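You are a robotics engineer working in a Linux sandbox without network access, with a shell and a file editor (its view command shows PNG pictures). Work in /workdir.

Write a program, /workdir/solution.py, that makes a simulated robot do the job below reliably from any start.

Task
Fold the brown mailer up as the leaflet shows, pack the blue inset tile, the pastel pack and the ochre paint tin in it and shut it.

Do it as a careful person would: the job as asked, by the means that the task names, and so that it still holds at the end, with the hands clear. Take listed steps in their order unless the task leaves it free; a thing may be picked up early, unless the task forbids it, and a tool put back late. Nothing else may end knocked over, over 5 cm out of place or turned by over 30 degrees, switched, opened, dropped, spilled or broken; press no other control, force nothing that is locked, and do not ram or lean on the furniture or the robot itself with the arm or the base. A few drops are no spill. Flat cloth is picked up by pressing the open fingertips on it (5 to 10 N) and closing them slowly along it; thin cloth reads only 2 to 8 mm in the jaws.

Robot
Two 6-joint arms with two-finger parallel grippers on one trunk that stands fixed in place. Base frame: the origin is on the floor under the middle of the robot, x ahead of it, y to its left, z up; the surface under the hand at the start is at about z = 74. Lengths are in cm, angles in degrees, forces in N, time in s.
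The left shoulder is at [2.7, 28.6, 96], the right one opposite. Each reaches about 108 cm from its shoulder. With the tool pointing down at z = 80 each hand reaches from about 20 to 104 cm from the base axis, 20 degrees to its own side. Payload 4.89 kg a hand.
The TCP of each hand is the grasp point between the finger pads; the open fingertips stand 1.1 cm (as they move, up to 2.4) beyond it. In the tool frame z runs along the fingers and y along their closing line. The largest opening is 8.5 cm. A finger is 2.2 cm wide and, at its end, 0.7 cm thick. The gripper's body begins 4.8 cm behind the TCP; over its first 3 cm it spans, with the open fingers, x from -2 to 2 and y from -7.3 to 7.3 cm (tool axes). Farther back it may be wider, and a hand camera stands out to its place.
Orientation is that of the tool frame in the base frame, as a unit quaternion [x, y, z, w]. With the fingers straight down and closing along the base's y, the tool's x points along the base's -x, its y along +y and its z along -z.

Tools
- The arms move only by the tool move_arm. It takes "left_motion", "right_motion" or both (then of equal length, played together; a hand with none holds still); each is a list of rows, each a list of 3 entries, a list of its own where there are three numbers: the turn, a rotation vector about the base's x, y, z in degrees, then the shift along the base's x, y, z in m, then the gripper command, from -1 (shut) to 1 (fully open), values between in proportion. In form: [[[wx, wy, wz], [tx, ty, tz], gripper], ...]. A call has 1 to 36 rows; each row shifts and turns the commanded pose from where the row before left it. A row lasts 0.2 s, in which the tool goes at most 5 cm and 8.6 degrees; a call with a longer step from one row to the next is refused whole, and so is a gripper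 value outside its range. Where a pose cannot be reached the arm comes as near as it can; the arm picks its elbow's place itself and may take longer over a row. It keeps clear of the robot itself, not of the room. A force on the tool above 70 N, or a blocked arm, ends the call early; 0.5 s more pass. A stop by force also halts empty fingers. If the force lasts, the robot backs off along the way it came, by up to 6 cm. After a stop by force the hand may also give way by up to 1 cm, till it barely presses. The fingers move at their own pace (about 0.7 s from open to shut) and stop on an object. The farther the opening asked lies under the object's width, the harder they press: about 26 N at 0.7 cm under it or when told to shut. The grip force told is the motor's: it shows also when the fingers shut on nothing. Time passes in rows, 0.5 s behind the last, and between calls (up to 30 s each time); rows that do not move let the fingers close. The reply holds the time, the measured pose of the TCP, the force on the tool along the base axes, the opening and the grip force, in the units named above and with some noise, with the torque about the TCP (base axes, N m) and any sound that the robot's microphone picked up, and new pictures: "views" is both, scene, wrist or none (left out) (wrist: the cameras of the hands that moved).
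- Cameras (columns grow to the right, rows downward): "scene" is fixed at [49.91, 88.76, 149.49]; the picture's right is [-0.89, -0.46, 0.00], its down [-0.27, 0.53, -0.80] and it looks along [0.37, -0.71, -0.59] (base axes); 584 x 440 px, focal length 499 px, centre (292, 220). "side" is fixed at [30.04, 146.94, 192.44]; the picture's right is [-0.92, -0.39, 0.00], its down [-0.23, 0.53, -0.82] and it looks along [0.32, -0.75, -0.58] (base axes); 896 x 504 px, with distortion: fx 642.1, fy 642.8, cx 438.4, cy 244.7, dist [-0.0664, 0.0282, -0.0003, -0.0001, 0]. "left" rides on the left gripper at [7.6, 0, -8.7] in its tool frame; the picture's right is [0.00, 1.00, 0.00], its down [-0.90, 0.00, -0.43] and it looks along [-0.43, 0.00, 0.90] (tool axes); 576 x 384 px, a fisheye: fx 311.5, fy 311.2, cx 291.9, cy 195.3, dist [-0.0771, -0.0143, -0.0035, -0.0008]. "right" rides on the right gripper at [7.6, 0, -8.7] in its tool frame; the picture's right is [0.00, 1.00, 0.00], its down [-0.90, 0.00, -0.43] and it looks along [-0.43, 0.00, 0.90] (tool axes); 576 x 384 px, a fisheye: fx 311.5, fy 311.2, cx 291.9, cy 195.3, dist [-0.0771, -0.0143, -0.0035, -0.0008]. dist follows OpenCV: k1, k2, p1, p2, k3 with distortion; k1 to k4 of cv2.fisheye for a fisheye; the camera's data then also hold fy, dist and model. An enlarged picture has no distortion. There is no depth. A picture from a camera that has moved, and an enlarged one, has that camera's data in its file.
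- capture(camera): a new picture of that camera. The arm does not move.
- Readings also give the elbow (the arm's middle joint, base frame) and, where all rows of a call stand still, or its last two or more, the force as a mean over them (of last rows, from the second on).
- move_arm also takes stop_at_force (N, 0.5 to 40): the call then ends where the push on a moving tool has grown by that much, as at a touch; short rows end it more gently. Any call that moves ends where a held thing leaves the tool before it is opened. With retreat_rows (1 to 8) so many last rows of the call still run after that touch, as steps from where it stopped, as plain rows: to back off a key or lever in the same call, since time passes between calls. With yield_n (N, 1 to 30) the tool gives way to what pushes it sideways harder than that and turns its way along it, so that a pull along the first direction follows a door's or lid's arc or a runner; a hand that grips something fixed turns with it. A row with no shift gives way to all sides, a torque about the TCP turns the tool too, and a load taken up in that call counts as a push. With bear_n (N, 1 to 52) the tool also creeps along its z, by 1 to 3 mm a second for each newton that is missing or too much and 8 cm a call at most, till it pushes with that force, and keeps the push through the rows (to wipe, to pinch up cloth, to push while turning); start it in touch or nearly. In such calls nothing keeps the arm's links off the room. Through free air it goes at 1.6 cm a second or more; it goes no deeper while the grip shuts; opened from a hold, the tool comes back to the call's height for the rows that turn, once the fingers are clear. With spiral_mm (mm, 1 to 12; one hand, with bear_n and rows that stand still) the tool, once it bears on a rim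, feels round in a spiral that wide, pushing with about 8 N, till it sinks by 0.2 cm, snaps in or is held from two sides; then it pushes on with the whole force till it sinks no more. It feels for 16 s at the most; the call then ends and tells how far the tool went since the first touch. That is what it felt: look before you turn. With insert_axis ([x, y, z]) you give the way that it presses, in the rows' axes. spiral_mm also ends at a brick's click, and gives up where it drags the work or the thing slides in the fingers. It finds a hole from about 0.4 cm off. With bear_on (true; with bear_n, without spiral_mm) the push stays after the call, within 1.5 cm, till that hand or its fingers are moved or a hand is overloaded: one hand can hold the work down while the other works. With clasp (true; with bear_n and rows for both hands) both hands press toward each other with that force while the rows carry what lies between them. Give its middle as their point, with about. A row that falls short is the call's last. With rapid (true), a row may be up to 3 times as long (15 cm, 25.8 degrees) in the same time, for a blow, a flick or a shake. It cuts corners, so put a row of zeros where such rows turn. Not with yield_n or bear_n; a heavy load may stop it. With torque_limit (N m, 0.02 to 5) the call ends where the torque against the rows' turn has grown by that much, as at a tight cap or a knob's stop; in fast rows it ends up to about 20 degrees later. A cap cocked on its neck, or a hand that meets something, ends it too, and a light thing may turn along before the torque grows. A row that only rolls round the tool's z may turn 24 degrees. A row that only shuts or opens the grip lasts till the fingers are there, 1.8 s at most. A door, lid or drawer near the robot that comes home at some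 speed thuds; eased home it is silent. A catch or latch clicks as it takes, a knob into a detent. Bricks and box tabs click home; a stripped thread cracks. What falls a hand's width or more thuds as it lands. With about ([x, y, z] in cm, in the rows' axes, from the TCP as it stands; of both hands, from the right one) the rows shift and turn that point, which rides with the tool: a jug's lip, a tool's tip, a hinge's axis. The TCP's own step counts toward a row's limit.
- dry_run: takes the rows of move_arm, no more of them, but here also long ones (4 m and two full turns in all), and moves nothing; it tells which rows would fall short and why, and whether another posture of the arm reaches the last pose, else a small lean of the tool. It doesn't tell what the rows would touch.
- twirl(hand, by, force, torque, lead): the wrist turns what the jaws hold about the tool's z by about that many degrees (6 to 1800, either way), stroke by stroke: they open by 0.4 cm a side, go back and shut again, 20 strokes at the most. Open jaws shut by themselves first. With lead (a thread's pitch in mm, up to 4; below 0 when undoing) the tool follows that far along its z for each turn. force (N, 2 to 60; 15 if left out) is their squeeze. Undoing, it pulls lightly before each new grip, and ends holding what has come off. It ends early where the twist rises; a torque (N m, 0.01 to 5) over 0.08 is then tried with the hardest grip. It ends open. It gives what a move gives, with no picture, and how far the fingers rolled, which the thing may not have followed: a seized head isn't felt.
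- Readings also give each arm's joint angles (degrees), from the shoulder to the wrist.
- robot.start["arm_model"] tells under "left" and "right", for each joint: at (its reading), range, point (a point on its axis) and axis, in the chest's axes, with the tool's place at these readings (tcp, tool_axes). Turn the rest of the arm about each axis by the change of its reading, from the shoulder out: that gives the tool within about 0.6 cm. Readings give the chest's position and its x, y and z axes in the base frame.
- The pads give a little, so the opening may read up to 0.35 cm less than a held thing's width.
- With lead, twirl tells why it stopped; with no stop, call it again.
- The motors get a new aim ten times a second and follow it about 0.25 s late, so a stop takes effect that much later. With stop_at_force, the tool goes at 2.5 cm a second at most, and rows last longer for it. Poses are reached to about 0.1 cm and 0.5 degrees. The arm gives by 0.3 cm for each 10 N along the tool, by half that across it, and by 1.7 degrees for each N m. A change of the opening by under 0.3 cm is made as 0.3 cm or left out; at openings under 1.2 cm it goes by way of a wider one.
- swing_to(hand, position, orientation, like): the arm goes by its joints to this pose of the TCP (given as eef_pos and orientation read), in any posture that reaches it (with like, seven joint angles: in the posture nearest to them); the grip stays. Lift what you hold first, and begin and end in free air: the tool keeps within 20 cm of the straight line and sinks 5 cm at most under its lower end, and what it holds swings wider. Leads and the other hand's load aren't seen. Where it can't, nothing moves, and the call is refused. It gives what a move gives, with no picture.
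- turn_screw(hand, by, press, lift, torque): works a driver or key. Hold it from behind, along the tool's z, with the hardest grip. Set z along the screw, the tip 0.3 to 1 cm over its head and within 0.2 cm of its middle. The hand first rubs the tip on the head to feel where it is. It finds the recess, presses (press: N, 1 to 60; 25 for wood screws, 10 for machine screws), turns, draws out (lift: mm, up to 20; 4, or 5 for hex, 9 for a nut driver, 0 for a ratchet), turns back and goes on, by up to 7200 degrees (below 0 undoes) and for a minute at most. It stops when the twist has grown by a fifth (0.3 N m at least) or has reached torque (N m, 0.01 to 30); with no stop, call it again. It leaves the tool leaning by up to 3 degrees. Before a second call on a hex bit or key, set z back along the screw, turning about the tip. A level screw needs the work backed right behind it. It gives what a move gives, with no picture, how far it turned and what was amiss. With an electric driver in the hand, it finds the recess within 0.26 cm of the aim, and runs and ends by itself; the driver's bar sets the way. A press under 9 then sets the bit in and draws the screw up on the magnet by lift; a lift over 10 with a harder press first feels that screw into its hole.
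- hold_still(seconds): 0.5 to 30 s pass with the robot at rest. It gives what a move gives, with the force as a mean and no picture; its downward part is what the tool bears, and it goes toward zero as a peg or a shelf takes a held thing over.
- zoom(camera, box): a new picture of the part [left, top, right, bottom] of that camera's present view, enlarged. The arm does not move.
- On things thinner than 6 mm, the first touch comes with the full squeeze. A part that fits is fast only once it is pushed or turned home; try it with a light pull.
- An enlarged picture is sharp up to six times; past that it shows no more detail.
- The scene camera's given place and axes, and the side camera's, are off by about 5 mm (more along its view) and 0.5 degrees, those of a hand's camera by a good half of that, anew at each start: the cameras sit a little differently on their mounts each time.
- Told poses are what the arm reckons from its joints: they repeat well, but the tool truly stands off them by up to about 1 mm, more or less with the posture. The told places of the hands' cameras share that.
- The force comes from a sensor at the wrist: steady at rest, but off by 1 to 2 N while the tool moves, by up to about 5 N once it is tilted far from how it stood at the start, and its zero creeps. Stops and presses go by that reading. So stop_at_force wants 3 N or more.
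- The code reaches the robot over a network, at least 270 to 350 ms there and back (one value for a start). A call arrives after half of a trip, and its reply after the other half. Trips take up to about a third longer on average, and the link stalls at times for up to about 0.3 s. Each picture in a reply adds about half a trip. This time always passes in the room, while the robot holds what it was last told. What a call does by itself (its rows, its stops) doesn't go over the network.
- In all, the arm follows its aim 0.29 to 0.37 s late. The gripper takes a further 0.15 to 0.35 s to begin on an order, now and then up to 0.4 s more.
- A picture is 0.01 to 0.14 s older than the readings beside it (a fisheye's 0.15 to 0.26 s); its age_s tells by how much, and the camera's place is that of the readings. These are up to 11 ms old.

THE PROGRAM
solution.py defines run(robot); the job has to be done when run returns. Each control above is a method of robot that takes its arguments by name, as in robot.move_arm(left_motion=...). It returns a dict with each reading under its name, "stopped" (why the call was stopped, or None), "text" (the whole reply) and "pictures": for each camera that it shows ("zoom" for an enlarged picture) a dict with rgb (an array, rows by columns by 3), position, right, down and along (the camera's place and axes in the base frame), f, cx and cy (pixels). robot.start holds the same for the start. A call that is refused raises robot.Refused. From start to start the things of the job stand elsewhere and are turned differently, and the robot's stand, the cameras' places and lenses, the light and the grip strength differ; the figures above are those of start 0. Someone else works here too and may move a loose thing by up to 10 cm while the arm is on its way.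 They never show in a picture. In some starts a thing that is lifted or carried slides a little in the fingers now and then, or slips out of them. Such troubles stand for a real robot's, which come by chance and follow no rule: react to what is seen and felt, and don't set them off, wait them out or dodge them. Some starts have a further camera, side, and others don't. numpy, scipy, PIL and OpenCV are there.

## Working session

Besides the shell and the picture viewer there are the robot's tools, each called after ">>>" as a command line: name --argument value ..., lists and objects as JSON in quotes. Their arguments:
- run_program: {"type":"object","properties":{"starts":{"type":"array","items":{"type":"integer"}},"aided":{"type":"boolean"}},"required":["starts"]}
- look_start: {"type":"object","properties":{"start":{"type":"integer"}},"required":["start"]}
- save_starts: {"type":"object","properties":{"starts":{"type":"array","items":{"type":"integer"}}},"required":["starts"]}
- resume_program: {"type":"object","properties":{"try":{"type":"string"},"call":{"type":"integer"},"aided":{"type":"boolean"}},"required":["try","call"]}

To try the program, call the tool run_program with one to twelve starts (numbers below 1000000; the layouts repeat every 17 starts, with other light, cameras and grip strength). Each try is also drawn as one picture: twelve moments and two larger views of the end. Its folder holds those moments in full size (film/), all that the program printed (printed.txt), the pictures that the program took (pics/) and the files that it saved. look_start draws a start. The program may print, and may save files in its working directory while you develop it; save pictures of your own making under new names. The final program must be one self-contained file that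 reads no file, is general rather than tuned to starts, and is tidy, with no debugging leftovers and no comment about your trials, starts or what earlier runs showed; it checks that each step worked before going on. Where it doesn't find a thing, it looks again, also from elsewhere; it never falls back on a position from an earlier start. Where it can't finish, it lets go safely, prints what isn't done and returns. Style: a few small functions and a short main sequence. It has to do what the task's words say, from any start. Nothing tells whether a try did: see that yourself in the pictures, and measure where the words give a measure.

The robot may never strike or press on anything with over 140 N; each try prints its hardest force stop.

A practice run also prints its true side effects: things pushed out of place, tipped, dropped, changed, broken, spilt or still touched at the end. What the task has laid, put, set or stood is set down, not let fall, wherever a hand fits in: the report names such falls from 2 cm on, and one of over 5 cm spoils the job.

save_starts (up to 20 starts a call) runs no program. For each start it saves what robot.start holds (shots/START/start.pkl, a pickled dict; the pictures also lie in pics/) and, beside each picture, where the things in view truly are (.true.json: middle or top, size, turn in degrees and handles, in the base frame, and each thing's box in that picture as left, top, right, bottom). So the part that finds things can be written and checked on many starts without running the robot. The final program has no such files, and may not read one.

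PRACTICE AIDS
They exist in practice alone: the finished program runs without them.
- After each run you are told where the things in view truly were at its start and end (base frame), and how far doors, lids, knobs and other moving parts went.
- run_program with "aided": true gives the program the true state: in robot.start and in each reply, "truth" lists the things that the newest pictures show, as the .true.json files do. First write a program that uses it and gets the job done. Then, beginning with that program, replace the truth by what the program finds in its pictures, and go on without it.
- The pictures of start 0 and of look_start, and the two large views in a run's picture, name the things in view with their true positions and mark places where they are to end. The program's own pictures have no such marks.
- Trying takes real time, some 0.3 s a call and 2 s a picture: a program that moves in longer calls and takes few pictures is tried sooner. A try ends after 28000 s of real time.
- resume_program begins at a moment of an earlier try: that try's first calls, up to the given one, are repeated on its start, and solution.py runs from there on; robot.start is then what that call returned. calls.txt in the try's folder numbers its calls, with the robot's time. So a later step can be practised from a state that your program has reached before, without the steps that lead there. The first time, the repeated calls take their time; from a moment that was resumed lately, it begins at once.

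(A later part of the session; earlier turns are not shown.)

>>> run_program --starts '[15,16,1001,1004,1019,5003,20011,777777]' --aided true

```text
start 15: the program ran to its end; ended at 852 s after 361 calls; force stops 0; side effects: none; picture: runs/045_start15/film.png
truly, at the start (base frame, cm): brown mailer middle [74.0, 4.0, 74.1], turned -71.0 degrees; blue inset tile middle [77.4, 29.0, 74.8], turned -66.0 degrees; brown mailer inside top [74.4, 4.1, 74.3], turned -71.0 degrees; pastel pack middle [70.3, -33.3, 74.8], turned 11.0 degrees; ochre paint tin middle [73.9, -24.4, 74.8], turned -124.0 degrees; brown mailer right inner wall middle [80.7, -15.3, 74.1], turned to 0.0 degrees (shut 90.0, open 0.0); brown mailer right front ear middle [69.4, -11.3, 74.1], turned to -0.0 degrees (shut 90.0, open 0.0); brown mailer left inner wall middle [67.3, 23.3, 74.1], turned to 0.0 degrees (shut 90.0, open 0.0); brown mailer left wall top middle [68.5, 20.0, 74.1], turned to 0.0 degrees (shut 90.0, open 0.0); brown mailer right wall top middle [79.6, -12.1, 74.1], turned to 0.0 degrees (shut 90.0, open 0.0); brown mailer left outer wall middle [69.6, 16.7, 74.1], turned to 0.0 degrees (shut 90.0, open 0.0); brown mailer left back ear middle [78.7, 19.2, 74.1], turned to 0.0 degrees (shut 90.0, open 0.0); brown mailer left front ear middle [60.9, 13.0, 74.1], turned to -0.0 degrees (shut 90.0, open 0.0); brown mailer right outer wall middle [78.5, -8.8, 74.1], turned to 0.0 degrees (shut 90.0, open 0.0); brown mailer left lid wing middle [88.3, 21.2, 74.1], turned to 0.0 degrees (shut 90.0, open 0.0); brown mailer back wall middle [83.1, 7.1, 74.1], turned to -0.0 degrees (shut 90.0, open 0.0)
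truly, at the end (base frame, cm): brown mailer middle [67.6, -4.3, 74.1], turned -89.0 degrees; blue inset tile middle [64.8, -1.2, 75.1], turned -89.0 degrees; brown mailer inside top [68.0, -4.3, 74.3], turned -89.0 degrees; pastel pack middle [68.1, -7.6, 75.1], turned 1.0 degrees; ochre paint tin middle [70.7, -1.7, 75.1], turned -135.0 degrees; brown mailer right wall top middle [67.8, -14.3, 80.5], turned to 89.4 degrees (shut 90.0, open 0.0); brown mailer left wall top middle [67.5, 5.7, 80.5], turned to 86.6 degrees (shut 90.0, open 0.0); brown mailer right outer wall middle [67.8, -14.7, 77.3], turned to 89.6 degrees (shut 90.0, open 0.0); brown mailer right front ear middle [64.2, -14.4, 77.2], turned to 89.6 degrees (shut 90.0, open 0.0); brown mailer left outer wall middle [67.5, 6.0, 77.3], turned to 89.6 degrees (shut 90.0, open 0.0); brown mailer left front ear middle [63.9, 5.6, 77.2], turned to 89.6 degrees (shut 90.0, open 0.0); brown mailer right inner wall middle [67.8, -14.0, 77.4], turned to 90.0 degrees (shut 90.0, open 0.0); brown mailer right lid wing middle [67.7, -13.4, 78.1], turned to 92.8 degrees (shut 90.0, open 0.0); brown mailer left inner wall middle [67.5, 5.3, 77.4], turned to 92.7 degrees (shut 90.0, open 0.0); brown mailer left lid wing middle [67.4, 4.7, 78.1], turned to 93.3 degrees (shut 90.0, open 0.0); brown mailer right back ear middle [71.3, -14.3, 77.1], turned to 89.6 degrees (shut 90.0, open 0.0)
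truly, parts that move: brown mailer right inner wall turns from 90 (shut) to 0 (open) degrees: 0 at the start, 0 to 109.4 on the way, 90 at the end; brown mailer right front ear turns from 90 (shut) to 0 (open) degrees: -0 at the start, -5.7 to 159.5 on the way, 89.6 at the end; brown mailer left inner wall turns from 90 (shut) to 0 (open) degrees: 0 at the start, 0 to 109.5 on the way, 92.7 at the end; brown mailer left wall top turns from 90 (shut) to 0 (open) degrees: 0 at the start, -0.3 to 99.5 on the way, 86.6 at the end; brown mailer right wall top turns from 90 (shut) to 0 (open) degrees: 0 at the start, -0.2 to 99.3 on the way, 89.4 at the end; brown mailer left outer wall turns from 90 (shut) to 0 (open) degrees: 0 at the start, 0 to 90.4 on the way, 89.6 at the end; brown mailer left back ear turns from 90 (shut) to 0 (open) degrees: 0 at the start, -28.8 to 148.2 on the way, 89.6 at the end; brown mailer left front ear turns from 90 (shut) to 0 (open) degrees: -0 at the start, -5.7 to 157.4 on the way, 89.6 at the end

start 16: the program ran to its end; ended at 815 s after 341 calls; force stops 0; side effects: none; picture: runs/045_start16/film.png
truly, at the start (base frame, cm): brown mailer middle [74.4, -7.4, 74.1], turned -67.0 degrees; blue inset tile middle [75.7, 29.7, 74.8], turned -78.0 degrees; brown mailer inside top [74.8, -7.2, 74.3], turned -67.0 degrees; pastel pack middle [68.9, -33.5, 74.8], turned 30.0 degrees; ochre paint tin middle [95.7, -24.7, 74.8], turned -65.0 degrees; brown mailer left inner wall middle [66.5, 11.5, 74.1], turned to 0.0 degrees (shut 90.0, open 0.0); brown mailer left wall top middle [67.8, 8.3, 74.1], turned to 0.0 degrees (shut 90.0, open 0.0); brown mailer left front ear middle [60.7, 0.9, 74.1], turned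 to -0.0 degrees (shut 90.0, open 0.0); brown mailer left outer wall middle [69.2, 5.1, 74.1], turned to 0.0 degrees (shut 90.0, open 0.0); brown mailer right front ear middle [70.7, -22.9, 74.1], turned to -0.0 degrees (shut 90.0, open 0.0); brown mailer left back ear middle [78.1, 8.1, 74.1], turned to 0.0 degrees (shut 90.0, open 0.0); brown mailer front wall middle [65.6, -11.0, 74.1], turned to 0.0 degrees (shut 90.0, open 0.0)
truly, at the end (base frame, cm): brown mailer middle [67.9, -4.3, 74.1], turned -89.0 degrees; blue inset tile middle [65.2, -1.1, 75.1], turned -89.0 degrees; brown mailer inside top [68.3, -4.3, 74.3], turned -89.0 degrees; pastel pack middle [68.4, -7.5, 75.1], turned 1.0 degrees; ochre paint tin middle [70.9, -1.5, 75.1], turned -79.0 degrees; brown mailer right wall top middle [68.1, -14.4, 80.5], turned to 89.4 degrees (shut 90.0, open 0.0); brown mailer left wall top middle [67.7, 5.7, 80.5], turned to 87.0 degrees (shut 90.0, open 0.0); brown mailer right outer wall middle [68.1, -14.7, 77.3], turned to 89.6 degrees (shut 90.0, open 0.0); brown mailer right front ear middle [64.5, -14.4, 77.2], turned to 89.6 degrees (shut 90.0, open 0.0); brown mailer left outer wall middle [67.7, 6.0, 77.3], turned to 89.6 degrees (shut 90.0, open 0.0); brown mailer right inner wall middle [68.1, -14.0, 77.4], turned to 89.9 degrees (shut 90.0, open 0.0); brown mailer right lid wing middle [68.1, -13.4, 78.0], turned to 93.5 degrees (shut 90.0, open 0.0); brown mailer left front ear middle [64.2, 5.6, 77.2], turned to 89.6 degrees (shut 90.0, open 0.0); brown mailer left inner wall middle [67.7, 5.3, 77.4], turned to 92.3 degrees (shut 90.0, open 0.0); brown mailer right back ear middle [71.6, -14.3, 77.1], turned to 89.6 degrees (shut 90.0, open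 0.0); brown mailer left lid wing middle [67.7, 4.7, 78.0], turned to 93.5 degrees (shut 90.0, open 0.0)
truly, parts that move: brown mailer left inner wall turns from 90 (shut) to 0 (open) degrees: 0 at the start, 0 to 108.7 on the way, 92.3 at the end; brown mailer left wall top turns from 90 (shut) to 0 (open) degrees: 0 at the start, -0.2 to 99.4 on the way, 87 at the end; brown mailer left front ear turns from 90 (shut) to 0 (open) degrees: -0 at the start, -3.1 to 158.6 on the way, 89.6 at the end; brown mailer left outer wall turns from 90 (shut) to 0 (open) degrees: 0 at the start, 0 to 90.4 on the way, 89.6 at the end; brown mailer right front ear turns from 90 (shut) to 0 (open) degrees: -0 at the start, -3.1 to 159.6 on the way, 89.6 at the end; brown mailer left back ear turns from 90 (shut) to 0 (open) degrees: 0 at the start, -25.8 to 146.5 on the way, 89.6 at the end; brown mailer front wall turns from 90 (shut) to 0 (open) degrees: 0 at the start, 0 to 136.1 on the way, 89.4 at the end; brown mailer right outer wall turns from 90 (shut) to 0 (open) degrees: 0 at the start, 0 to 90.4 on the way, 89.6 at the end

start 1001: the program ran to its end; ended at 807 s after 352 calls; force stops 0; side effects: none; picture: runs/045_start1001/film.png
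truly, at the start (base frame, cm): brown mailer middle [74.0, 4.0, 74.1], turned -71.0 degrees; blue inset tile middle [77.4, 29.0, 74.8], turned -66.0 degrees; brown mailer inside top [74.4, 4.1, 74.3], turned -71.0 degrees; pastel pack middle [70.3, -33.3, 74.8], turned 11.0 degrees; ochre paint tin middle [73.9, -24.4, 74.8], turned -124.0 degrees; brown mailer left inner wall middle [67.3, 23.3, 74.1], turned to 0.0 degrees (shut 90.0, open 0.0); brown mailer left wall top middle [68.5, 20.0, 74.1], turned to 0.0 degrees (shut 90.0, open 0.0); brown mailer left outer wall middle [69.6, 16.7, 74.1], turned to 0.0 degrees (shut 90.0, open 0.0); brown mailer left front ear middle [60.9, 13.0, 74.1], turned to -0.0 degrees (shut 90.0, open 0.0); brown mailer left back ear middle [78.7, 19.2, 74.1], turned to 0.0 degrees (shut 90.0, open 0.0); brown mailer front wall middle [65.0, 0.9, 74.1], turned to 0.0 degrees (shut 90.0, open 0.0); brown mailer right front ear middle [69.4, -11.3, 74.1], turned to -0.0 degrees (shut 90.0, open 0.0); brown mailer right inner wall middle [80.7, -15.3, 74.1], turned to 0.0 degrees (shut 90.0, open 0.0); brown mailer left lid wing middle [88.3, 21.2, 74.1], turned to 0.0 degrees (shut 90.0, open 0.0); brown mailer right wall top middle [79.6, -12.1, 74.1], turned to 0.0 degrees (shut 90.0, open 0.0); brown mailer back wall middle [83.1, 7.1, 74.1], turned to -0.0 degrees (shut 90.0, open 0.0)
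truly, at the end (base frame, cm): brown mailer middle [67.6, -4.5, 74.1], turned -89.0 degrees; blue inset tile middle [64.9, -1.4, 75.1], turned -89.0 degrees; brown mailer inside top [68.0, -4.5, 74.3], turned -89.0 degrees; pastel pack middle [68.1, -7.7, 75.1], turned 1.0 degrees; ochre paint tin middle [70.7, -1.7, 75.1], turned -135.0 degrees; brown mailer right wall top middle [67.7, -14.5, 80.5], turned to 88.5 degrees (shut 90.0, open 0.0); brown mailer left wall top middle [67.5, 5.5, 80.5], turned to 85.4 degrees (shut 90.0, open 0.0); brown mailer right outer wall middle [67.7, -14.9, 77.3], turned to 89.6 degrees (shut 90.0, open 0.0); brown mailer right front ear middle [64.1, -14.6, 77.2], turned to 89.6 degrees (shut 90.0, open 0.0); brown mailer left outer wall middle [67.5, 5.8, 77.3], turned to 89.6 degrees (shut 90.0, open 0.0); brown mailer right inner wall middle [67.7, -14.2, 77.4], turned to 90.9 degrees (shut 90.0, open 0.0); brown mailer right lid wing middle [67.7, -13.6, 78.0], turned to 93.0 degrees (shut 90.0, open 0.0); brown mailer left front ear middle [63.9, 5.5, 77.2], turned to 89.6 degrees (shut 90.0, open 0.0); brown mailer left inner wall middle [67.5, 5.1, 77.4], turned to 93.9 degrees (shut 90.0, open 0.0); brown mailer right back ear middle [71.2, -14.5, 77.2], turned to 89.6 degrees (shut 90.0, open 0.0); brown mailer left lid wing middle [67.5, 4.5, 78.0], turned to 93.6 degrees (shut 90.0, open 0.0)
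truly, parts that move: brown mailer left inner wall turns from 90 (shut) to 0 (open) degrees: 0 at the start, 0 to 109.5 on the way, 93.9 at the end; brown mailer left wall top turns from 90 (shut) to 0 (open) degrees: 0 at the start, -0.2 to 98.8 on the way, 85.4 at the end; brown mailer left outer wall turns from 90 (shut) to 0 (open) degrees: 0 at the start, 0 to 90.4 on the way, 89.6 at the end; brown mailer left front ear turns from 90 (shut) to 0 (open) degrees: -0 at the start, -7.7 to 157 on the way, 89.6 at the end; brown mailer left back ear turns from 90 (shut) to 0 (open) degrees: 0 at the start, -27.5 to 146.2 on the way, 89.6 at the end; brown mailer front wall turns from 90 (shut) to 0 (open) degrees: 0 at the start, 0 to 138.6 on the way, 89.3 at the end; brown mailer right front ear turns from 90 (shut) to 0 (open) degrees: -0 at the start, -7.7 to 159.2 on the way, 89.6 at the end; brown mailer right inner wall turns from 90 (shut) to 0 (open) degrees: 0 at the start, 0 to 109.4 on the way, 90.9 at the end

start 1004: the program ran to its end; ended at 813 s after 327 calls; force stops 0; side effects: none; picture: runs/045_start1004/film.png
truly, at the start (base frame, cm): brown mailer middle [71.3, -2.1, 74.1], turned -100.0 degrees; blue inset tile middle [80.7, 33.3, 74.8], turned -80.0 degrees; brown mailer inside top [71.7, -2.1, 74.3], turned -100.0 degrees; pastel pack middle [71.0, -30.7, 74.8], turned -12.0 degrees; ochre paint tin middle [91.3, -25.0, 74.8], turned -102.0 degrees; brown mailer left front ear middle [64.1, 12.2, 74.1], turned to -0.0 degrees (shut 90.0, open 0.0); brown mailer right inner wall middle [67.8, -22.2, 74.1], turned to 0.0 degrees (shut 90.0, open 0.0); brown mailer front wall middle [61.9, -0.5, 74.1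], turned to 0.0 degrees (shut 90.0, open 0.0); brown mailer left wall top middle [74.1, 14.7, 74.1], turned to 0.0 degrees (shut 90.0, open 0.0); brown mailer left outer wall middle [73.5, 11.2, 74.1], turned to 0.0 degrees (shut 90.0, open 0.0); brown mailer left inner wall middle [74.7, 18.1, 74.1], turned to 0.0 degrees (shut 90.0, open 0.0); brown mailer right wall top middle [68.4, -18.8, 74.1], turned to 0.0 degrees (shut 90.0, open 0.0); brown mailer right outer wall middle [69.0, -15.4, 74.1], turned to 0.0 degrees (shut 90.0, open 0.0); brown mailer right front ear middle [59.8, -13.2, 74.1], turned to -0.0 degrees (shut 90.0, open 0.0); brown mailer right back ear middle [78.4, -16.3, 74.1], turned to 0.0 degrees (shut 90.0, open 0.0); brown mailer left back ear middle [82.7, 9.0, 74.1], turned to 0.0 degrees (shut 90.0, open 0.0)
truly, at the end (base frame, cm): brown mailer middle [67.1, -4.4, 74.1], turned -91.0 degrees; blue inset tile middle [64.3, -1.3, 75.1], turned -91.0 degrees; brown mailer inside top [67.5, -4.4, 74.3], turned -91.0 degrees; pastel pack middle [67.6, -7.8, 75.1], turned -2.0 degrees; ochre paint tin middle [70.6, -1.5, 75.1], turned -111.0 degrees; brown mailer right wall top middle [66.9, -14.4, 80.5], turned to 87.7 degrees (shut 90.0, open 0.0); brown mailer left wall top middle [67.3, 5.6, 80.5], turned to 89.2 degrees (shut 90.0, open 0.0); brown mailer right outer wall middle [66.9, -14.7, 77.3], turned to 89.6 degrees (shut 90.0, open 0.0); brown mailer right front ear middle [63.4, -14.3, 77.2], turned to 89.6 degrees (shut 90.0, open 0.0); brown mailer left outer wall middle [67.3, 6.0, 77.3], turned to 89.6 degrees (shut 90.0, open 0.0); brown mailer right inner wall middle [66.9, -14.0, 77.4], turned to 91.7 degrees (shut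 90.0, open 0.0); brown mailer left front ear middle [63.8, 5.7, 77.2], turned to 89.6 degrees (shut 90.0, open 0.0); brown mailer right lid wing middle [67.0, -13.4, 78.0], turned to 94.4 degrees (shut 90.0, open 0.0); brown mailer left inner wall middle [67.3, 5.2, 77.4], turned to 90.1 degrees (shut 90.0, open 0.0); brown mailer left lid wing middle [67.4, 4.6, 78.0], turned to 94.7 degrees (shut 90.0, open 0.0); brown mailer right back ear middle [70.4, -14.5, 77.2], turned to 89.6 degrees (shut 90.0, open 0.0)
truly, parts that move: brown mailer left front ear turns from 90 (shut) to 0 (open) degrees: -0 at the start, -8.5 to 164.2 on the way, 89.6 at the end; brown mailer right inner wall turns from 90 (shut) to 0 (open) degrees: 0 at the start, 0 to 109.2 on the way, 91.7 at the end; brown mailer front wall turns from 90 (shut) to 0 (open) degrees: 0 at the start, 0 to 139 on the way, 89.3 at the end; brown mailer left wall top turns from 90 (shut) to 0 (open) degrees: 0 at the start, -0.2 to 99.2 on the way, 89.2 at the end; brown mailer left outer wall turns from 90 (shut) to 0 (open) degrees: 0 at the start, 0 to 90.4 on the way, 89.6 at the end; brown mailer left inner wall turns from 90 (shut) to 0 (open) degrees: 0 at the start, 0 to 99.8 on the way, 90.1 at the end; brown mailer right wall top turns from 90 (shut) to 0 (open) degrees: 0 at the start, -0.1 to 99.6 on the way, 87.7 at the end; brown mailer right outer wall turns from 90 (shut) to 0 (open) degrees: 0 at the start, 0 to 90.4 on the way, 89.6 at the end

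start 1019: the program ran to its end; ended at 833 s after 341 calls; force stops 0; side effects: none; picture: runs/045_start1019/film.png
truly, at the start (base frame, cm): brown mailer middle [74.4, -7.4, 74.1], turned -67.0 degrees; blue inset tile middle [75.7, 29.7, 74.8], turned -78.0 degrees; brown mailer inside top [74.8, -7.2, 74.3], turned -67.0 degrees; pastel pack middle [68.9, -33.5, 74.8], turned 30.0 degrees; ochre paint tin middle [95.7, -24.7, 74.8], turned -65.0 degrees; brown mailer right front ear middle [70.7, -22.9, 74.1], turned to -0.0 degrees (shut 90.0, open 0.0); brown mailer left inner wall middle [66.5, 11.5, 74.1], turned to 0.0 degrees (shut 90.0, open 0.0); brown mailer left wall top middle [67.8, 8.3, 74.1], turned to 0.0 degrees (shut 90.0, open 0.0); brown mailer left outer wall middle [69.2, 5.1, 74.1], turned to 0.0 degrees (shut 90.0, open 0.0); brown mailer front wall middle [65.6, -11.0, 74.1], turned to 0.0 degrees (shut 90.0, open 0.0); brown mailer left back ear middle [78.1, 8.1, 74.1], turned to 0.0 degrees (shut 90.0, open 0.0); brown mailer left front ear middle [60.7, 0.9, 74.1], turned to -0.0 degrees (shut 90.0, open 0.0); brown mailer right outer wall middle [79.6, -19.8, 74.1], turned to 0.0 degrees (shut 90.0, open 0.0); brown mailer right wall top middle [81.0, -23.0, 74.1], turned to 0.0 degrees (shut 90.0, open 0.0); brown mailer right inner wall middle [82.3, -26.2, 74.1], turned to 0.0 degrees (shut 90.0, open 0.0); brown mailer left lid wing middle [87.5, 10.7, 74.1], turned to 0.0 degrees (shut 90.0, open 0.0)
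truly, at the end (base frame, cm): brown mailer middle [67.4, -3.9, 74.1], turned -90.0 degrees; blue inset tile middle [64.8, -1.0, 75.1], turned -89.0 degrees; brown mailer inside top [67.8, -3.9, 74.3], turned -90.0 degrees; pastel pack middle [67.9, -7.3, 75.1], turned 1.0 degrees; ochre paint tin middle [70.3, -1.2, 75.1], turned -81.0 degrees; brown mailer right wall top middle [67.5, -13.9, 80.5], turned to 89.2 degrees (shut 90.0, open 0.0); brown mailer left wall top middle [67.4, 6.1, 80.5], turned to 85.7 degrees (shut 90.0, open 0.0); brown mailer right outer wall middle [67.5, -14.3, 77.3], turned to 89.6 degrees (shut 90.0, open 0.0); brown mailer right front ear middle [64.0, -14.0, 77.2], turned to 89.6 degrees (shut 90.0, open 0.0); brown mailer left outer wall middle [67.4, 6.4, 77.3], turned to 89.6 degrees (shut 90.0, open 0.0); brown mailer right inner wall middle [67.5, -13.6, 77.4], turned to 90.1 degrees (shut 90.0, open 0.0); brown mailer left front ear middle [63.8, 6.1, 77.2], turned to 89.6 degrees (shut 90.0, open 0.0); brown mailer right lid wing middle [67.5, -13.0, 78.0], turned to 93.1 degrees (shut 90.0, open 0.0); brown mailer left inner wall middle [67.4, 5.7, 77.4], turned to 93.6 degrees (shut 90.0, open 0.0); brown mailer left lid wing middle [67.4, 5.2, 78.0], turned to 92.9 degrees (shut 90.0, open 0.0); brown mailer right back ear middle [71.0, -13.9, 77.1], turned to 89.6 degrees (shut 90.0, open 0.0)
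truly, parts that move: brown mailer right front ear turns from 90 (shut) to 0 (open) degrees: -0 at the start, -2.5 to 159.7 on the way, 89.6 at the end; brown mailer left inner wall turns from 90 (shut) to 0 (open) degrees: 0 at the start, 0 to 109.5 on the way, 93.6 at the end; brown mailer left wall top turns from 90 (shut) to 0 (open) degrees: 0 at the start, -0.2 to 99.5 on the way, 85.7 at the end; brown mailer left outer wall turns from 90 (shut) to 0 (open) degrees: 0 at the start, 0 to 90.4 on the way, 89.6 at the end; brown mailer front wall turns from 90 (shut) to 0 (open) degrees: 0 at the start, 0 to 135.7 on the way, 89.4 at the end; brown mailer left back ear turns from 90 (shut) to 0 (open) degrees: 0 at the start, -27.7 to 149.5 on the way, 89.6 at the end; brown mailer left front ear turns from 90 (shut) to 0 (open) degrees: -0 at the start, -2.5 to 157.8 on the way, 89.6 at the end; brown mailer right outer wall turns from 90 (shut) to 0 (open) degrees: 0 at the start, 0 to 90.4 on the way, 89.6 at the end

start 5003: the program ran to its end; ended at 793 s after 335 calls; force stops 0; side effects: none; picture: runs/045_start5003/film.png
truly, at the start (base frame, cm): brown mailer middle [74.0, -2.3, 74.1], turned -93.0 degrees; blue inset tile middle [86.7, 24.6, 74.8], turned -54.0 degrees; brown mailer inside top [74.4, -2.3, 74.3], turned -93.0 degrees; pastel pack middle [68.5, -33.8, 74.8], turned -32.0 degrees; ochre paint tin middle [86.0, -23.9, 74.8], turned -82.0 degrees; brown mailer right inner wall middle [72.9, -22.7, 74.1], turned to 0.0 degrees (shut 90.0, open 0.0); brown mailer right wall top middle [73.1, -19.3, 74.1], turned to 0.0 degrees (shut 90.0, open 0.0); brown mailer right front ear middle [63.9, -14.6, 74.1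], turned to -0.0 degrees (shut 90.0, open 0.0); brown mailer right outer wall middle [73.3, -15.8, 74.1], turned to 0.0 degrees (shut 90.0, open 0.0); brown mailer left front ear middle [65.3, 11.1, 74.1], turned to -0.0 degrees (shut 90.0, open 0.0); brown mailer left inner wall middle [75.1, 18.1, 74.1], turned to 0.0 degrees (shut 90.0, open 0.0); brown mailer left wall top middle [74.9, 14.7, 74.1], turned to 0.0 degrees (shut 90.0, open 0.0); brown mailer left outer wall middle [74.7, 11.2, 74.1], turned to 0.0 degrees (shut 90.0, open 0.0); brown mailer right back ear middle [82.7, -15.6, 74.1], turned to 0.0 degrees (shut 90.0, open 0.0); brown mailer front wall middle [64.5, -1.8, 74.1], turned to 0.0 degrees (shut 90.0, open 0.0); brown mailer left back ear middle [84.1, 10.0, 74.1], turned to 0.0 degrees (shut 90.0, open 0.0)
truly, at the end (base frame, cm): brown mailer middle [67.2, -4.5, 74.1], turned -90.0 degrees; blue inset tile middle [64.6, -1.4, 75.1], turned 0.0 degrees; brown mailer inside top [67.6, -4.5, 74.3], turned -90.0 degrees; pastel pack middle [67.9, -7.8, 75.1], turned -1.0 degrees; ochre paint tin middle [70.2, -1.6, 75.1], turned -93.0 degrees; brown mailer right wall top middle [67.2, -14.5, 80.5], turned to 88.3 degrees (shut 90.0, open 0.0); brown mailer left wall top middle [67.3, 5.6, 80.5], turned to 86.9 degrees (shut 90.0, open 0.0); brown mailer right outer wall middle [67.2, -14.8, 77.3], turned to 89.6 degrees (shut 90.0, open 0.0); brown mailer left outer wall middle [67.3, 5.9, 77.3], turned to 89.6 degrees (shut 90.0, open 0.0); brown mailer right front ear middle [63.6, -14.5, 77.2], turned to 89.6 degrees (shut 90.0, open 0.0); brown mailer left front ear middle [63.7, 5.6, 77.2], turned to 89.6 degrees (shut 90.0, open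 0.0); brown mailer right inner wall middle [67.2, -14.1, 77.4], turned to 91.0 degrees (shut 90.0, open 0.0); brown mailer right lid wing middle [67.2, -13.5, 78.0], turned to 93.0 degrees (shut 90.0, open 0.0); brown mailer left inner wall middle [67.3, 5.2, 77.4], turned to 92.4 degrees (shut 90.0, open 0.0); brown mailer left lid wing middle [67.3, 4.6, 78.0], turned to 93.6 degrees (shut 90.0, open 0.0); brown mailer right back ear middle [70.7, -14.5, 77.1], turned to 89.6 degrees (shut 90.0, open 0.0)
truly, parts that move: brown mailer right inner wall turns from 90 (shut) to 0 (open) degrees: 0 at the start, 0 to 109.8 on the way, 91 at the end; brown mailer right wall top turns from 90 (shut) to 0 (open) degrees: 0 at the start, -0.2 to 99.4 on the way, 88.3 at the end; brown mailer right front ear turns from 90 (shut) to 0 (open) degrees: -0 at the start, -6.9 to 158.6 on the way, 89.6 at the end; brown mailer right outer wall turns from 90 (shut) to 0 (open) degrees: 0 at the start, 0 to 90.4 on the way, 89.6 at the end; brown mailer left front ear turns from 90 (shut) to 0 (open) degrees: -0 at the start, -6.9 to 160.2 on the way, 89.6 at the end; brown mailer left inner wall turns from 90 (shut) to 0 (open) degrees: 0 at the start, 0 to 109.4 on the way, 92.4 at the end; brown mailer left wall top turns from 90 (shut) to 0 (open) degrees: 0 at the start, -0.2 to 99 on the way, 86.9 at the end; brown mailer left outer wall turns from 90 (shut) to 0 (open) degrees: 0 at the start, 0 to 90.4 on the way, 89.6 at the end

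start 20011: the program ran to its end; ended at 768 s after 321 calls; force stops 0; side effects: none; picture: runs/045_start20011/film.png
truly, at the start (base frame, cm): brown mailer middle [72.3, -1.5, 74.1], turned -114.0 degrees; blue inset tile middle [65.0, 21.6, 74.8], turned -93.0 degrees; brown mailer inside top [72.6, -1.6, 74.3], turned -114.0 degrees; pastel pack middle [73.8, -38.6, 74.8], turned -32.0 degrees; ochre paint tin middle [83.9, -31.4, 74.8], turned -53.0 degrees; brown mailer right inner wall middle [64.0, -20.1, 74.1], turned to 0.0 degrees (shut 90.0, open 0.0); brown mailer right back ear middle [75.7, -17.1, 74.1], turned to 0.0 degrees (shut 90.0, open 0.0); brown mailer right wall top middle [65.4, -17.0, 74.1], turned to 0.0 degrees (shut 90.0, open 0.0); brown mailer right lid wing middle [85.0, -19.8, 74.1], turned to 0.0 degrees (shut 90.0, open 0.0); brown mailer right outer wall middle [66.8, -13.8, 74.1], turned to 0.0 degrees (shut 90.0, open 0.0); brown mailer left front ear middle [68.9, 14.1, 74.1], turned to -0.0 degrees (shut 90.0, open 0.0); brown mailer front wall middle [63.6, 2.4, 74.1], turned to 0.0 degrees (shut 90.0, open 0.0); brown mailer left outer wall middle [77.8, 10.9, 74.1], turned to 0.0 degrees (shut 90.0, open 0.0); brown mailer left wall top middle [79.2, 14.0, 74.1], turned to 0.0 degrees (shut 90.0, open 0.0); brown mailer left inner wall middle [80.6, 17.2, 74.1], turned to 0.0 degrees (shut 90.0, open 0.0); brown mailer right front ear middle [58.5, -9.4, 74.1], turned to -0.0 degrees (shut 90.0, open 0.0)
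truly, at the end (base frame, cm): brown mailer middle [67.7, -4.6, 74.1], turned -91.0 degrees; blue inset tile middle [65.1, -1.7, 75.1], turned -91.0 degrees; brown mailer inside top [68.1, -4.7, 74.3], turned -91.0 degrees; pastel pack middle [68.0, -8.0, 75.1], turned -1.0 degrees; ochre paint tin middle [70.9, -1.3, 75.1], turned -67.0 degrees; brown mailer right wall top middle [67.5, -14.7, 80.4], turned to 92.4 degrees (shut 90.0, open 0.0); brown mailer left wall top middle [67.9, 5.4, 80.5], turned to 87.9 degrees (shut 90.0, open 0.0); brown mailer right outer wall middle [67.5, -15.0, 77.3], turned to 89.6 degrees (shut 90.0, open 0.0); brown mailer right front ear middle [63.9, -14.6, 77.2], turned to 89.6 degrees (shut 90.0, open 0.0); brown mailer left outer wall middle [67.9, 5.7, 77.3], turned to 89.6 degrees (shut 90.0, open 0.0); brown mailer left front ear middle [64.4, 5.4, 77.2], turned to 89.6 degrees (shut 90.0, open 0.0); brown mailer right inner wall middle [67.5, -14.3, 77.3], turned to 87.0 degrees (shut 90.0, open 0.0); brown mailer right lid wing middle [67.5, -13.7, 78.0], turned to 92.9 degrees (shut 90.0, open 0.0); brown mailer left inner wall middle [67.9, 5.0, 77.4], turned to 91.5 degrees (shut 90.0, open 0.0); brown mailer right back ear middle [71.0, -14.7, 77.2], turned to 89.6 degrees (shut 90.0, open 0.0); brown mailer left lid wing middle [67.9, 4.4, 78.0], turned to 92.9 degrees (shut 90.0, open 0.0)
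truly, parts that move: brown mailer right inner wall turns from 90 (shut) to 0 (open) degrees: 0 at the start, 0 to 109.6 on the way, 87 at the end; brown mailer right back ear turns from 90 (shut) to 0 (open) degrees: 0 at the start, -45.8 to 150.6 on the way, 89.6 at the end; brown mailer right wall top turns from 90 (shut) to 0 (open) degrees: 0 at the start, -0.1 to 99.5 on the way, 92.4 at the end; brown mailer right lid wing turns from 90 (shut) to 0 (open) degrees: 0 at the start, -30 to 156.4 on the way, 92.9 at the end; brown mailer right outer wall turns from 90 (shut) to 0 (open) degrees: 0 at the start, 0 to 90.4 on the way, 89.6 at the end; brown mailer left front ear turns from 90 (shut) to 0 (open) degrees: -0 at the start, -5 to 162.3 on the way, 89.6 at the end; brown mailer front wall turns from 90 (shut) to 0 (open) degrees: 0 at the start, 0 to 137.3 on the way, 89.4 at the end; brown mailer left outer wall turns from 90 (shut) to 0 (open) degrees: 0 at the start, 0 to 90.4 on the way, 89.6 at the end

start 777777: the program ran to its end; ended at 734 s after 292 calls; force stops 0; side effects: none; picture: runs/045_start777777/film.png
truly, at the start (base frame, cm): brown mailer middle [69.8, -6.6, 74.1], turned -85.0 degrees; blue inset tile middle [67.7, 30.1, 74.8], turned -88.0 degrees; brown mailer inside top [70.2, -6.6, 74.3], turned -85.0 degrees; pastel pack middle [71.6, -40.9, 74.8], turned -16.0 degrees; ochre paint tin middle [91.8, -38.0, 74.8], turned -88.0 degrees; brown mailer left front ear middle [59.2, 5.3, 74.1], turned to -0.0 degrees (shut 90.0, open 0.0); brown mailer left inner wall middle [67.9, 13.7, 74.1], turned to 0.0 degrees (shut 90.0, open 0.0); brown mailer left wall top middle [68.2, 10.3, 74.1],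 turned to 0.0 degrees (shut 90.0, open 0.0); brown mailer left outer wall middle [68.5, 6.8, 74.1], turned to 0.0 degrees (shut 90.0, open 0.0); brown mailer front wall middle [60.3, -7.5, 74.1], turned to 0.0 degrees (shut 90.0, open 0.0); brown mailer left back ear middle [78.0, 7.0, 74.1], turned to 0.0 degrees (shut 90.0, open 0.0); brown mailer right inner wall middle [71.6, -27.0, 74.1], turned to 0.0 degrees (shut 90.0, open 0.0); brown mailer right front ear middle [61.5, -20.3, 74.1], turned to -0.0 degrees (shut 90.0, open 0.0); brown mailer right wall top middle [71.3, -23.6, 74.1], turned to 0.0 degrees (shut 90.0, open 0.0); brown mailer right outer wall middle [71.0, -20.1, 74.1], turned to 0.0 degrees (shut 90.0, open 0.0); brown mailer back wall middle [79.3, -5.8, 74.1], turned to -0.0 degrees (shut 90.0, open 0.0)
truly, at the end (base frame, cm): brown mailer middle [67.6, -4.2, 74.1], turned -89.0 degrees; blue inset tile middle [64.9, -1.2, 75.1], turned -90.0 degrees; brown mailer inside top [68.0, -4.2, 74.3], turned -89.0 degrees; pastel pack middle [68.0, -7.6, 75.1], turned 0.0 degrees; ochre paint tin middle [70.6, -1.2, 75.1], turned -99.0 degrees; brown mailer right wall top middle [67.7, -14.2, 80.4], turned to 92.2 degrees (shut 90.0, open 0.0); brown mailer left wall top middle [67.5, 5.8, 80.5], turned to 87.5 degrees (shut 90.0, open 0.0); brown mailer right outer wall middle [67.7, -14.6, 77.3], turned to 89.6 degrees (shut 90.0, open 0.0); brown mailer right front ear middle [64.1, -14.3, 77.2], turned to 89.6 degrees (shut 90.0, open 0.0); brown mailer left outer wall middle [67.5, 6.1, 77.3], turned to 89.6 degrees (shut 90.0, open 0.0); brown mailer right inner wall middle [67.7, -13.9, 77.3], turned to 87.1 degrees (shut 90.0, open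 0.0); brown mailer left front ear middle [63.9, 5.8, 77.2], turned to 89.6 degrees (shut 90.0, open 0.0); brown mailer right lid wing middle [67.7, -13.3, 78.0], turned to 93.6 degrees (shut 90.0, open 0.0); brown mailer left inner wall middle [67.5, 5.4, 77.4], turned to 91.9 degrees (shut 90.0, open 0.0); brown mailer right back ear middle [71.2, -14.2, 77.1], turned to 89.6 degrees (shut 90.0, open 0.0); brown mailer left lid wing middle [67.5, 4.9, 78.0], turned to 93.3 degrees (shut 90.0, open 0.0)
truly, parts that move: brown mailer left front ear turns from 90 (shut) to 0 (open) degrees: -0 at the start, -7.8 to 158.9 on the way, 89.6 at the end; brown mailer left inner wall turns from 90 (shut) to 0 (open) degrees: 0 at the start, 0 to 109.5 on the way, 91.9 at the end; brown mailer left wall top turns from 90 (shut) to 0 (open) degrees: 0 at the start, -0.1 to 99.4 on the way, 87.5 at the end; brown mailer left outer wall turns from 90 (shut) to 0 (open) degrees: 0 at the start, 0 to 90.4 on the way, 89.6 at the end; brown mailer front wall turns from 90 (shut) to 0 (open) degrees: 0 at the start, 0 to 138.6 on the way, 89.4 at the end; brown mailer left back ear turns from 90 (shut) to 0 (open) degrees: 0 at the start, -27.7 to 146.5 on the way, 89.6 at the end; brown mailer right inner wall turns from 90 (shut) to 0 (open) degrees: 0 at the start, 0 to 109.9 on the way, 87.1 at the end; brown mailer right front ear turns from 90 (shut) to 0 (open) degrees: -0 at the start, -7.8 to 158.3 on the way, 89.6 at the end
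```

```bash
cd /workdir; python3 sm.py | sed 's/ f[0-9.]* / /g; s/ f[0-9.]* / /g; s/ w^[-0-9.]*//g'
```

```text
start15 park park park ddddd B=92 eBR=86 eFR=94 eBL=85 eFL=92 B=89 wL=-12 wR=-12 tinin[3.1 2.7 1.1] tilein[-2.8 3.3 1.1] packin[0.3 -3.3 1.1] B=90 wL=56 wL^157 wL=94 wR=56 wR^156 wR=93 err[0 -0.1 0.1] TF^114 TF=67 LID=42 LID=90 TF=90 t851.5
start16 park park dddd B=91 eBR=86 eFR=94 eBL=85 eFL=93 B=89 wL=-12 B=88 B=90 wR=-12 tinin[3.2 2.8 1.1] tilein[-2.6 3.2 1.1] packin[0.4 -3.3 1.1] wL=56 wL^158 wL=94 B=91 wR=56 wR^157 wR=94 err[0.1 -0.1 -0.1] TF^114 TF=67 LID=42 LID=90 TF=90 t815.1
start1001 park park park dddd B=91 eBR=87 eFR=94 eBL=84 eFL=92 B=89 wL=-12 B=87 B=90 wR=-12 tinin[3.1 2.7 1.1] tilein[-2.6 3.1 1.1] packin[0.5 -3.2 1.1] wL=56 wL^158 wL=94 wR=56 wR^157 wR=93 err[-0.2 -0.1 -0] TF^115 TF=68 LID=42 LID=90 TF=89 t807.0
start1004 park park dd B=92 eBR=88 eFR=92 eBL=84 eFL=97 B=91 wL=-12 B=88 wR=-12 tinin[3.4 3 1.1] tilein[-2.9 3.1 1.1] packin[0.6 -3.4 1.1] wL=56 wL^160 wL=95 wR=56 wR^159 wR=95 err[0 -0.1 0.3] TF^114 TF=67 LID=42 LID=91 TF=89 t813.2
start1019 park dddd B=92 eBR=86 eFR=94 eBL=88 eFL=92 B=90 wL=-12 wR=-12 tinin[2.9 2.6 1.1] tilein[-2.6 3 1.1] packin[0.4 -3.4 1.1] wL=56 wL^156 wL=93 wR=56 wR^156 wR=93 err[-0 0.1 0.5] TF^114 TF=68 LID=42 LID=90 TF=89 t832.8
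start5003 park park park dd B=91 eBR=87 eFR=93 eBL=85 eFL=94 B=89 wL=-12 B=88 B=90 wR=-12 tinin[2.9 3 1.1] tilein[-2.7 3.1 1.1] packin[0.6 -3.3 1.1] wL=56 wL^158 wL=94 wR=56 wR^157 wR=93 err[-0.1 0.1 0] TF^114 TF=68 LID=42 LID=90 TF=89 t792.6
start20011 park ddd B=90 eBR=88 eFR=92 eBL=85 eFL=95 B=90 wL=-12 B=88 wR=-12 tinin[3 3.3 1.1] tilein[-2.8 2.9 1.1] packin[0.4 -3.4 1.1] wL=56 wL^157 wL=93 wR=56 wR^156 wR=93 err[-0.1 -0 0.2] TF^115 TF=68 LID=42 LID=91 TF=89 t767.8
start777777 d B=92 eBR=87 eFR=93 eBL=84 eFL=93 B=90 wL=-12 B=88 B=89 wR=-12 tinin[3.1 2.9 1.1] tilein[-2.6 3.1 1.1] packin[0.3 -3.4 1.1] wL=56 wL^157 wL=94 wR=56 wR^157 wR=94 err[0.1 0.1 0.4] TF^114 TF=67 LID=42 LID=91 TF=89 t733.7
```

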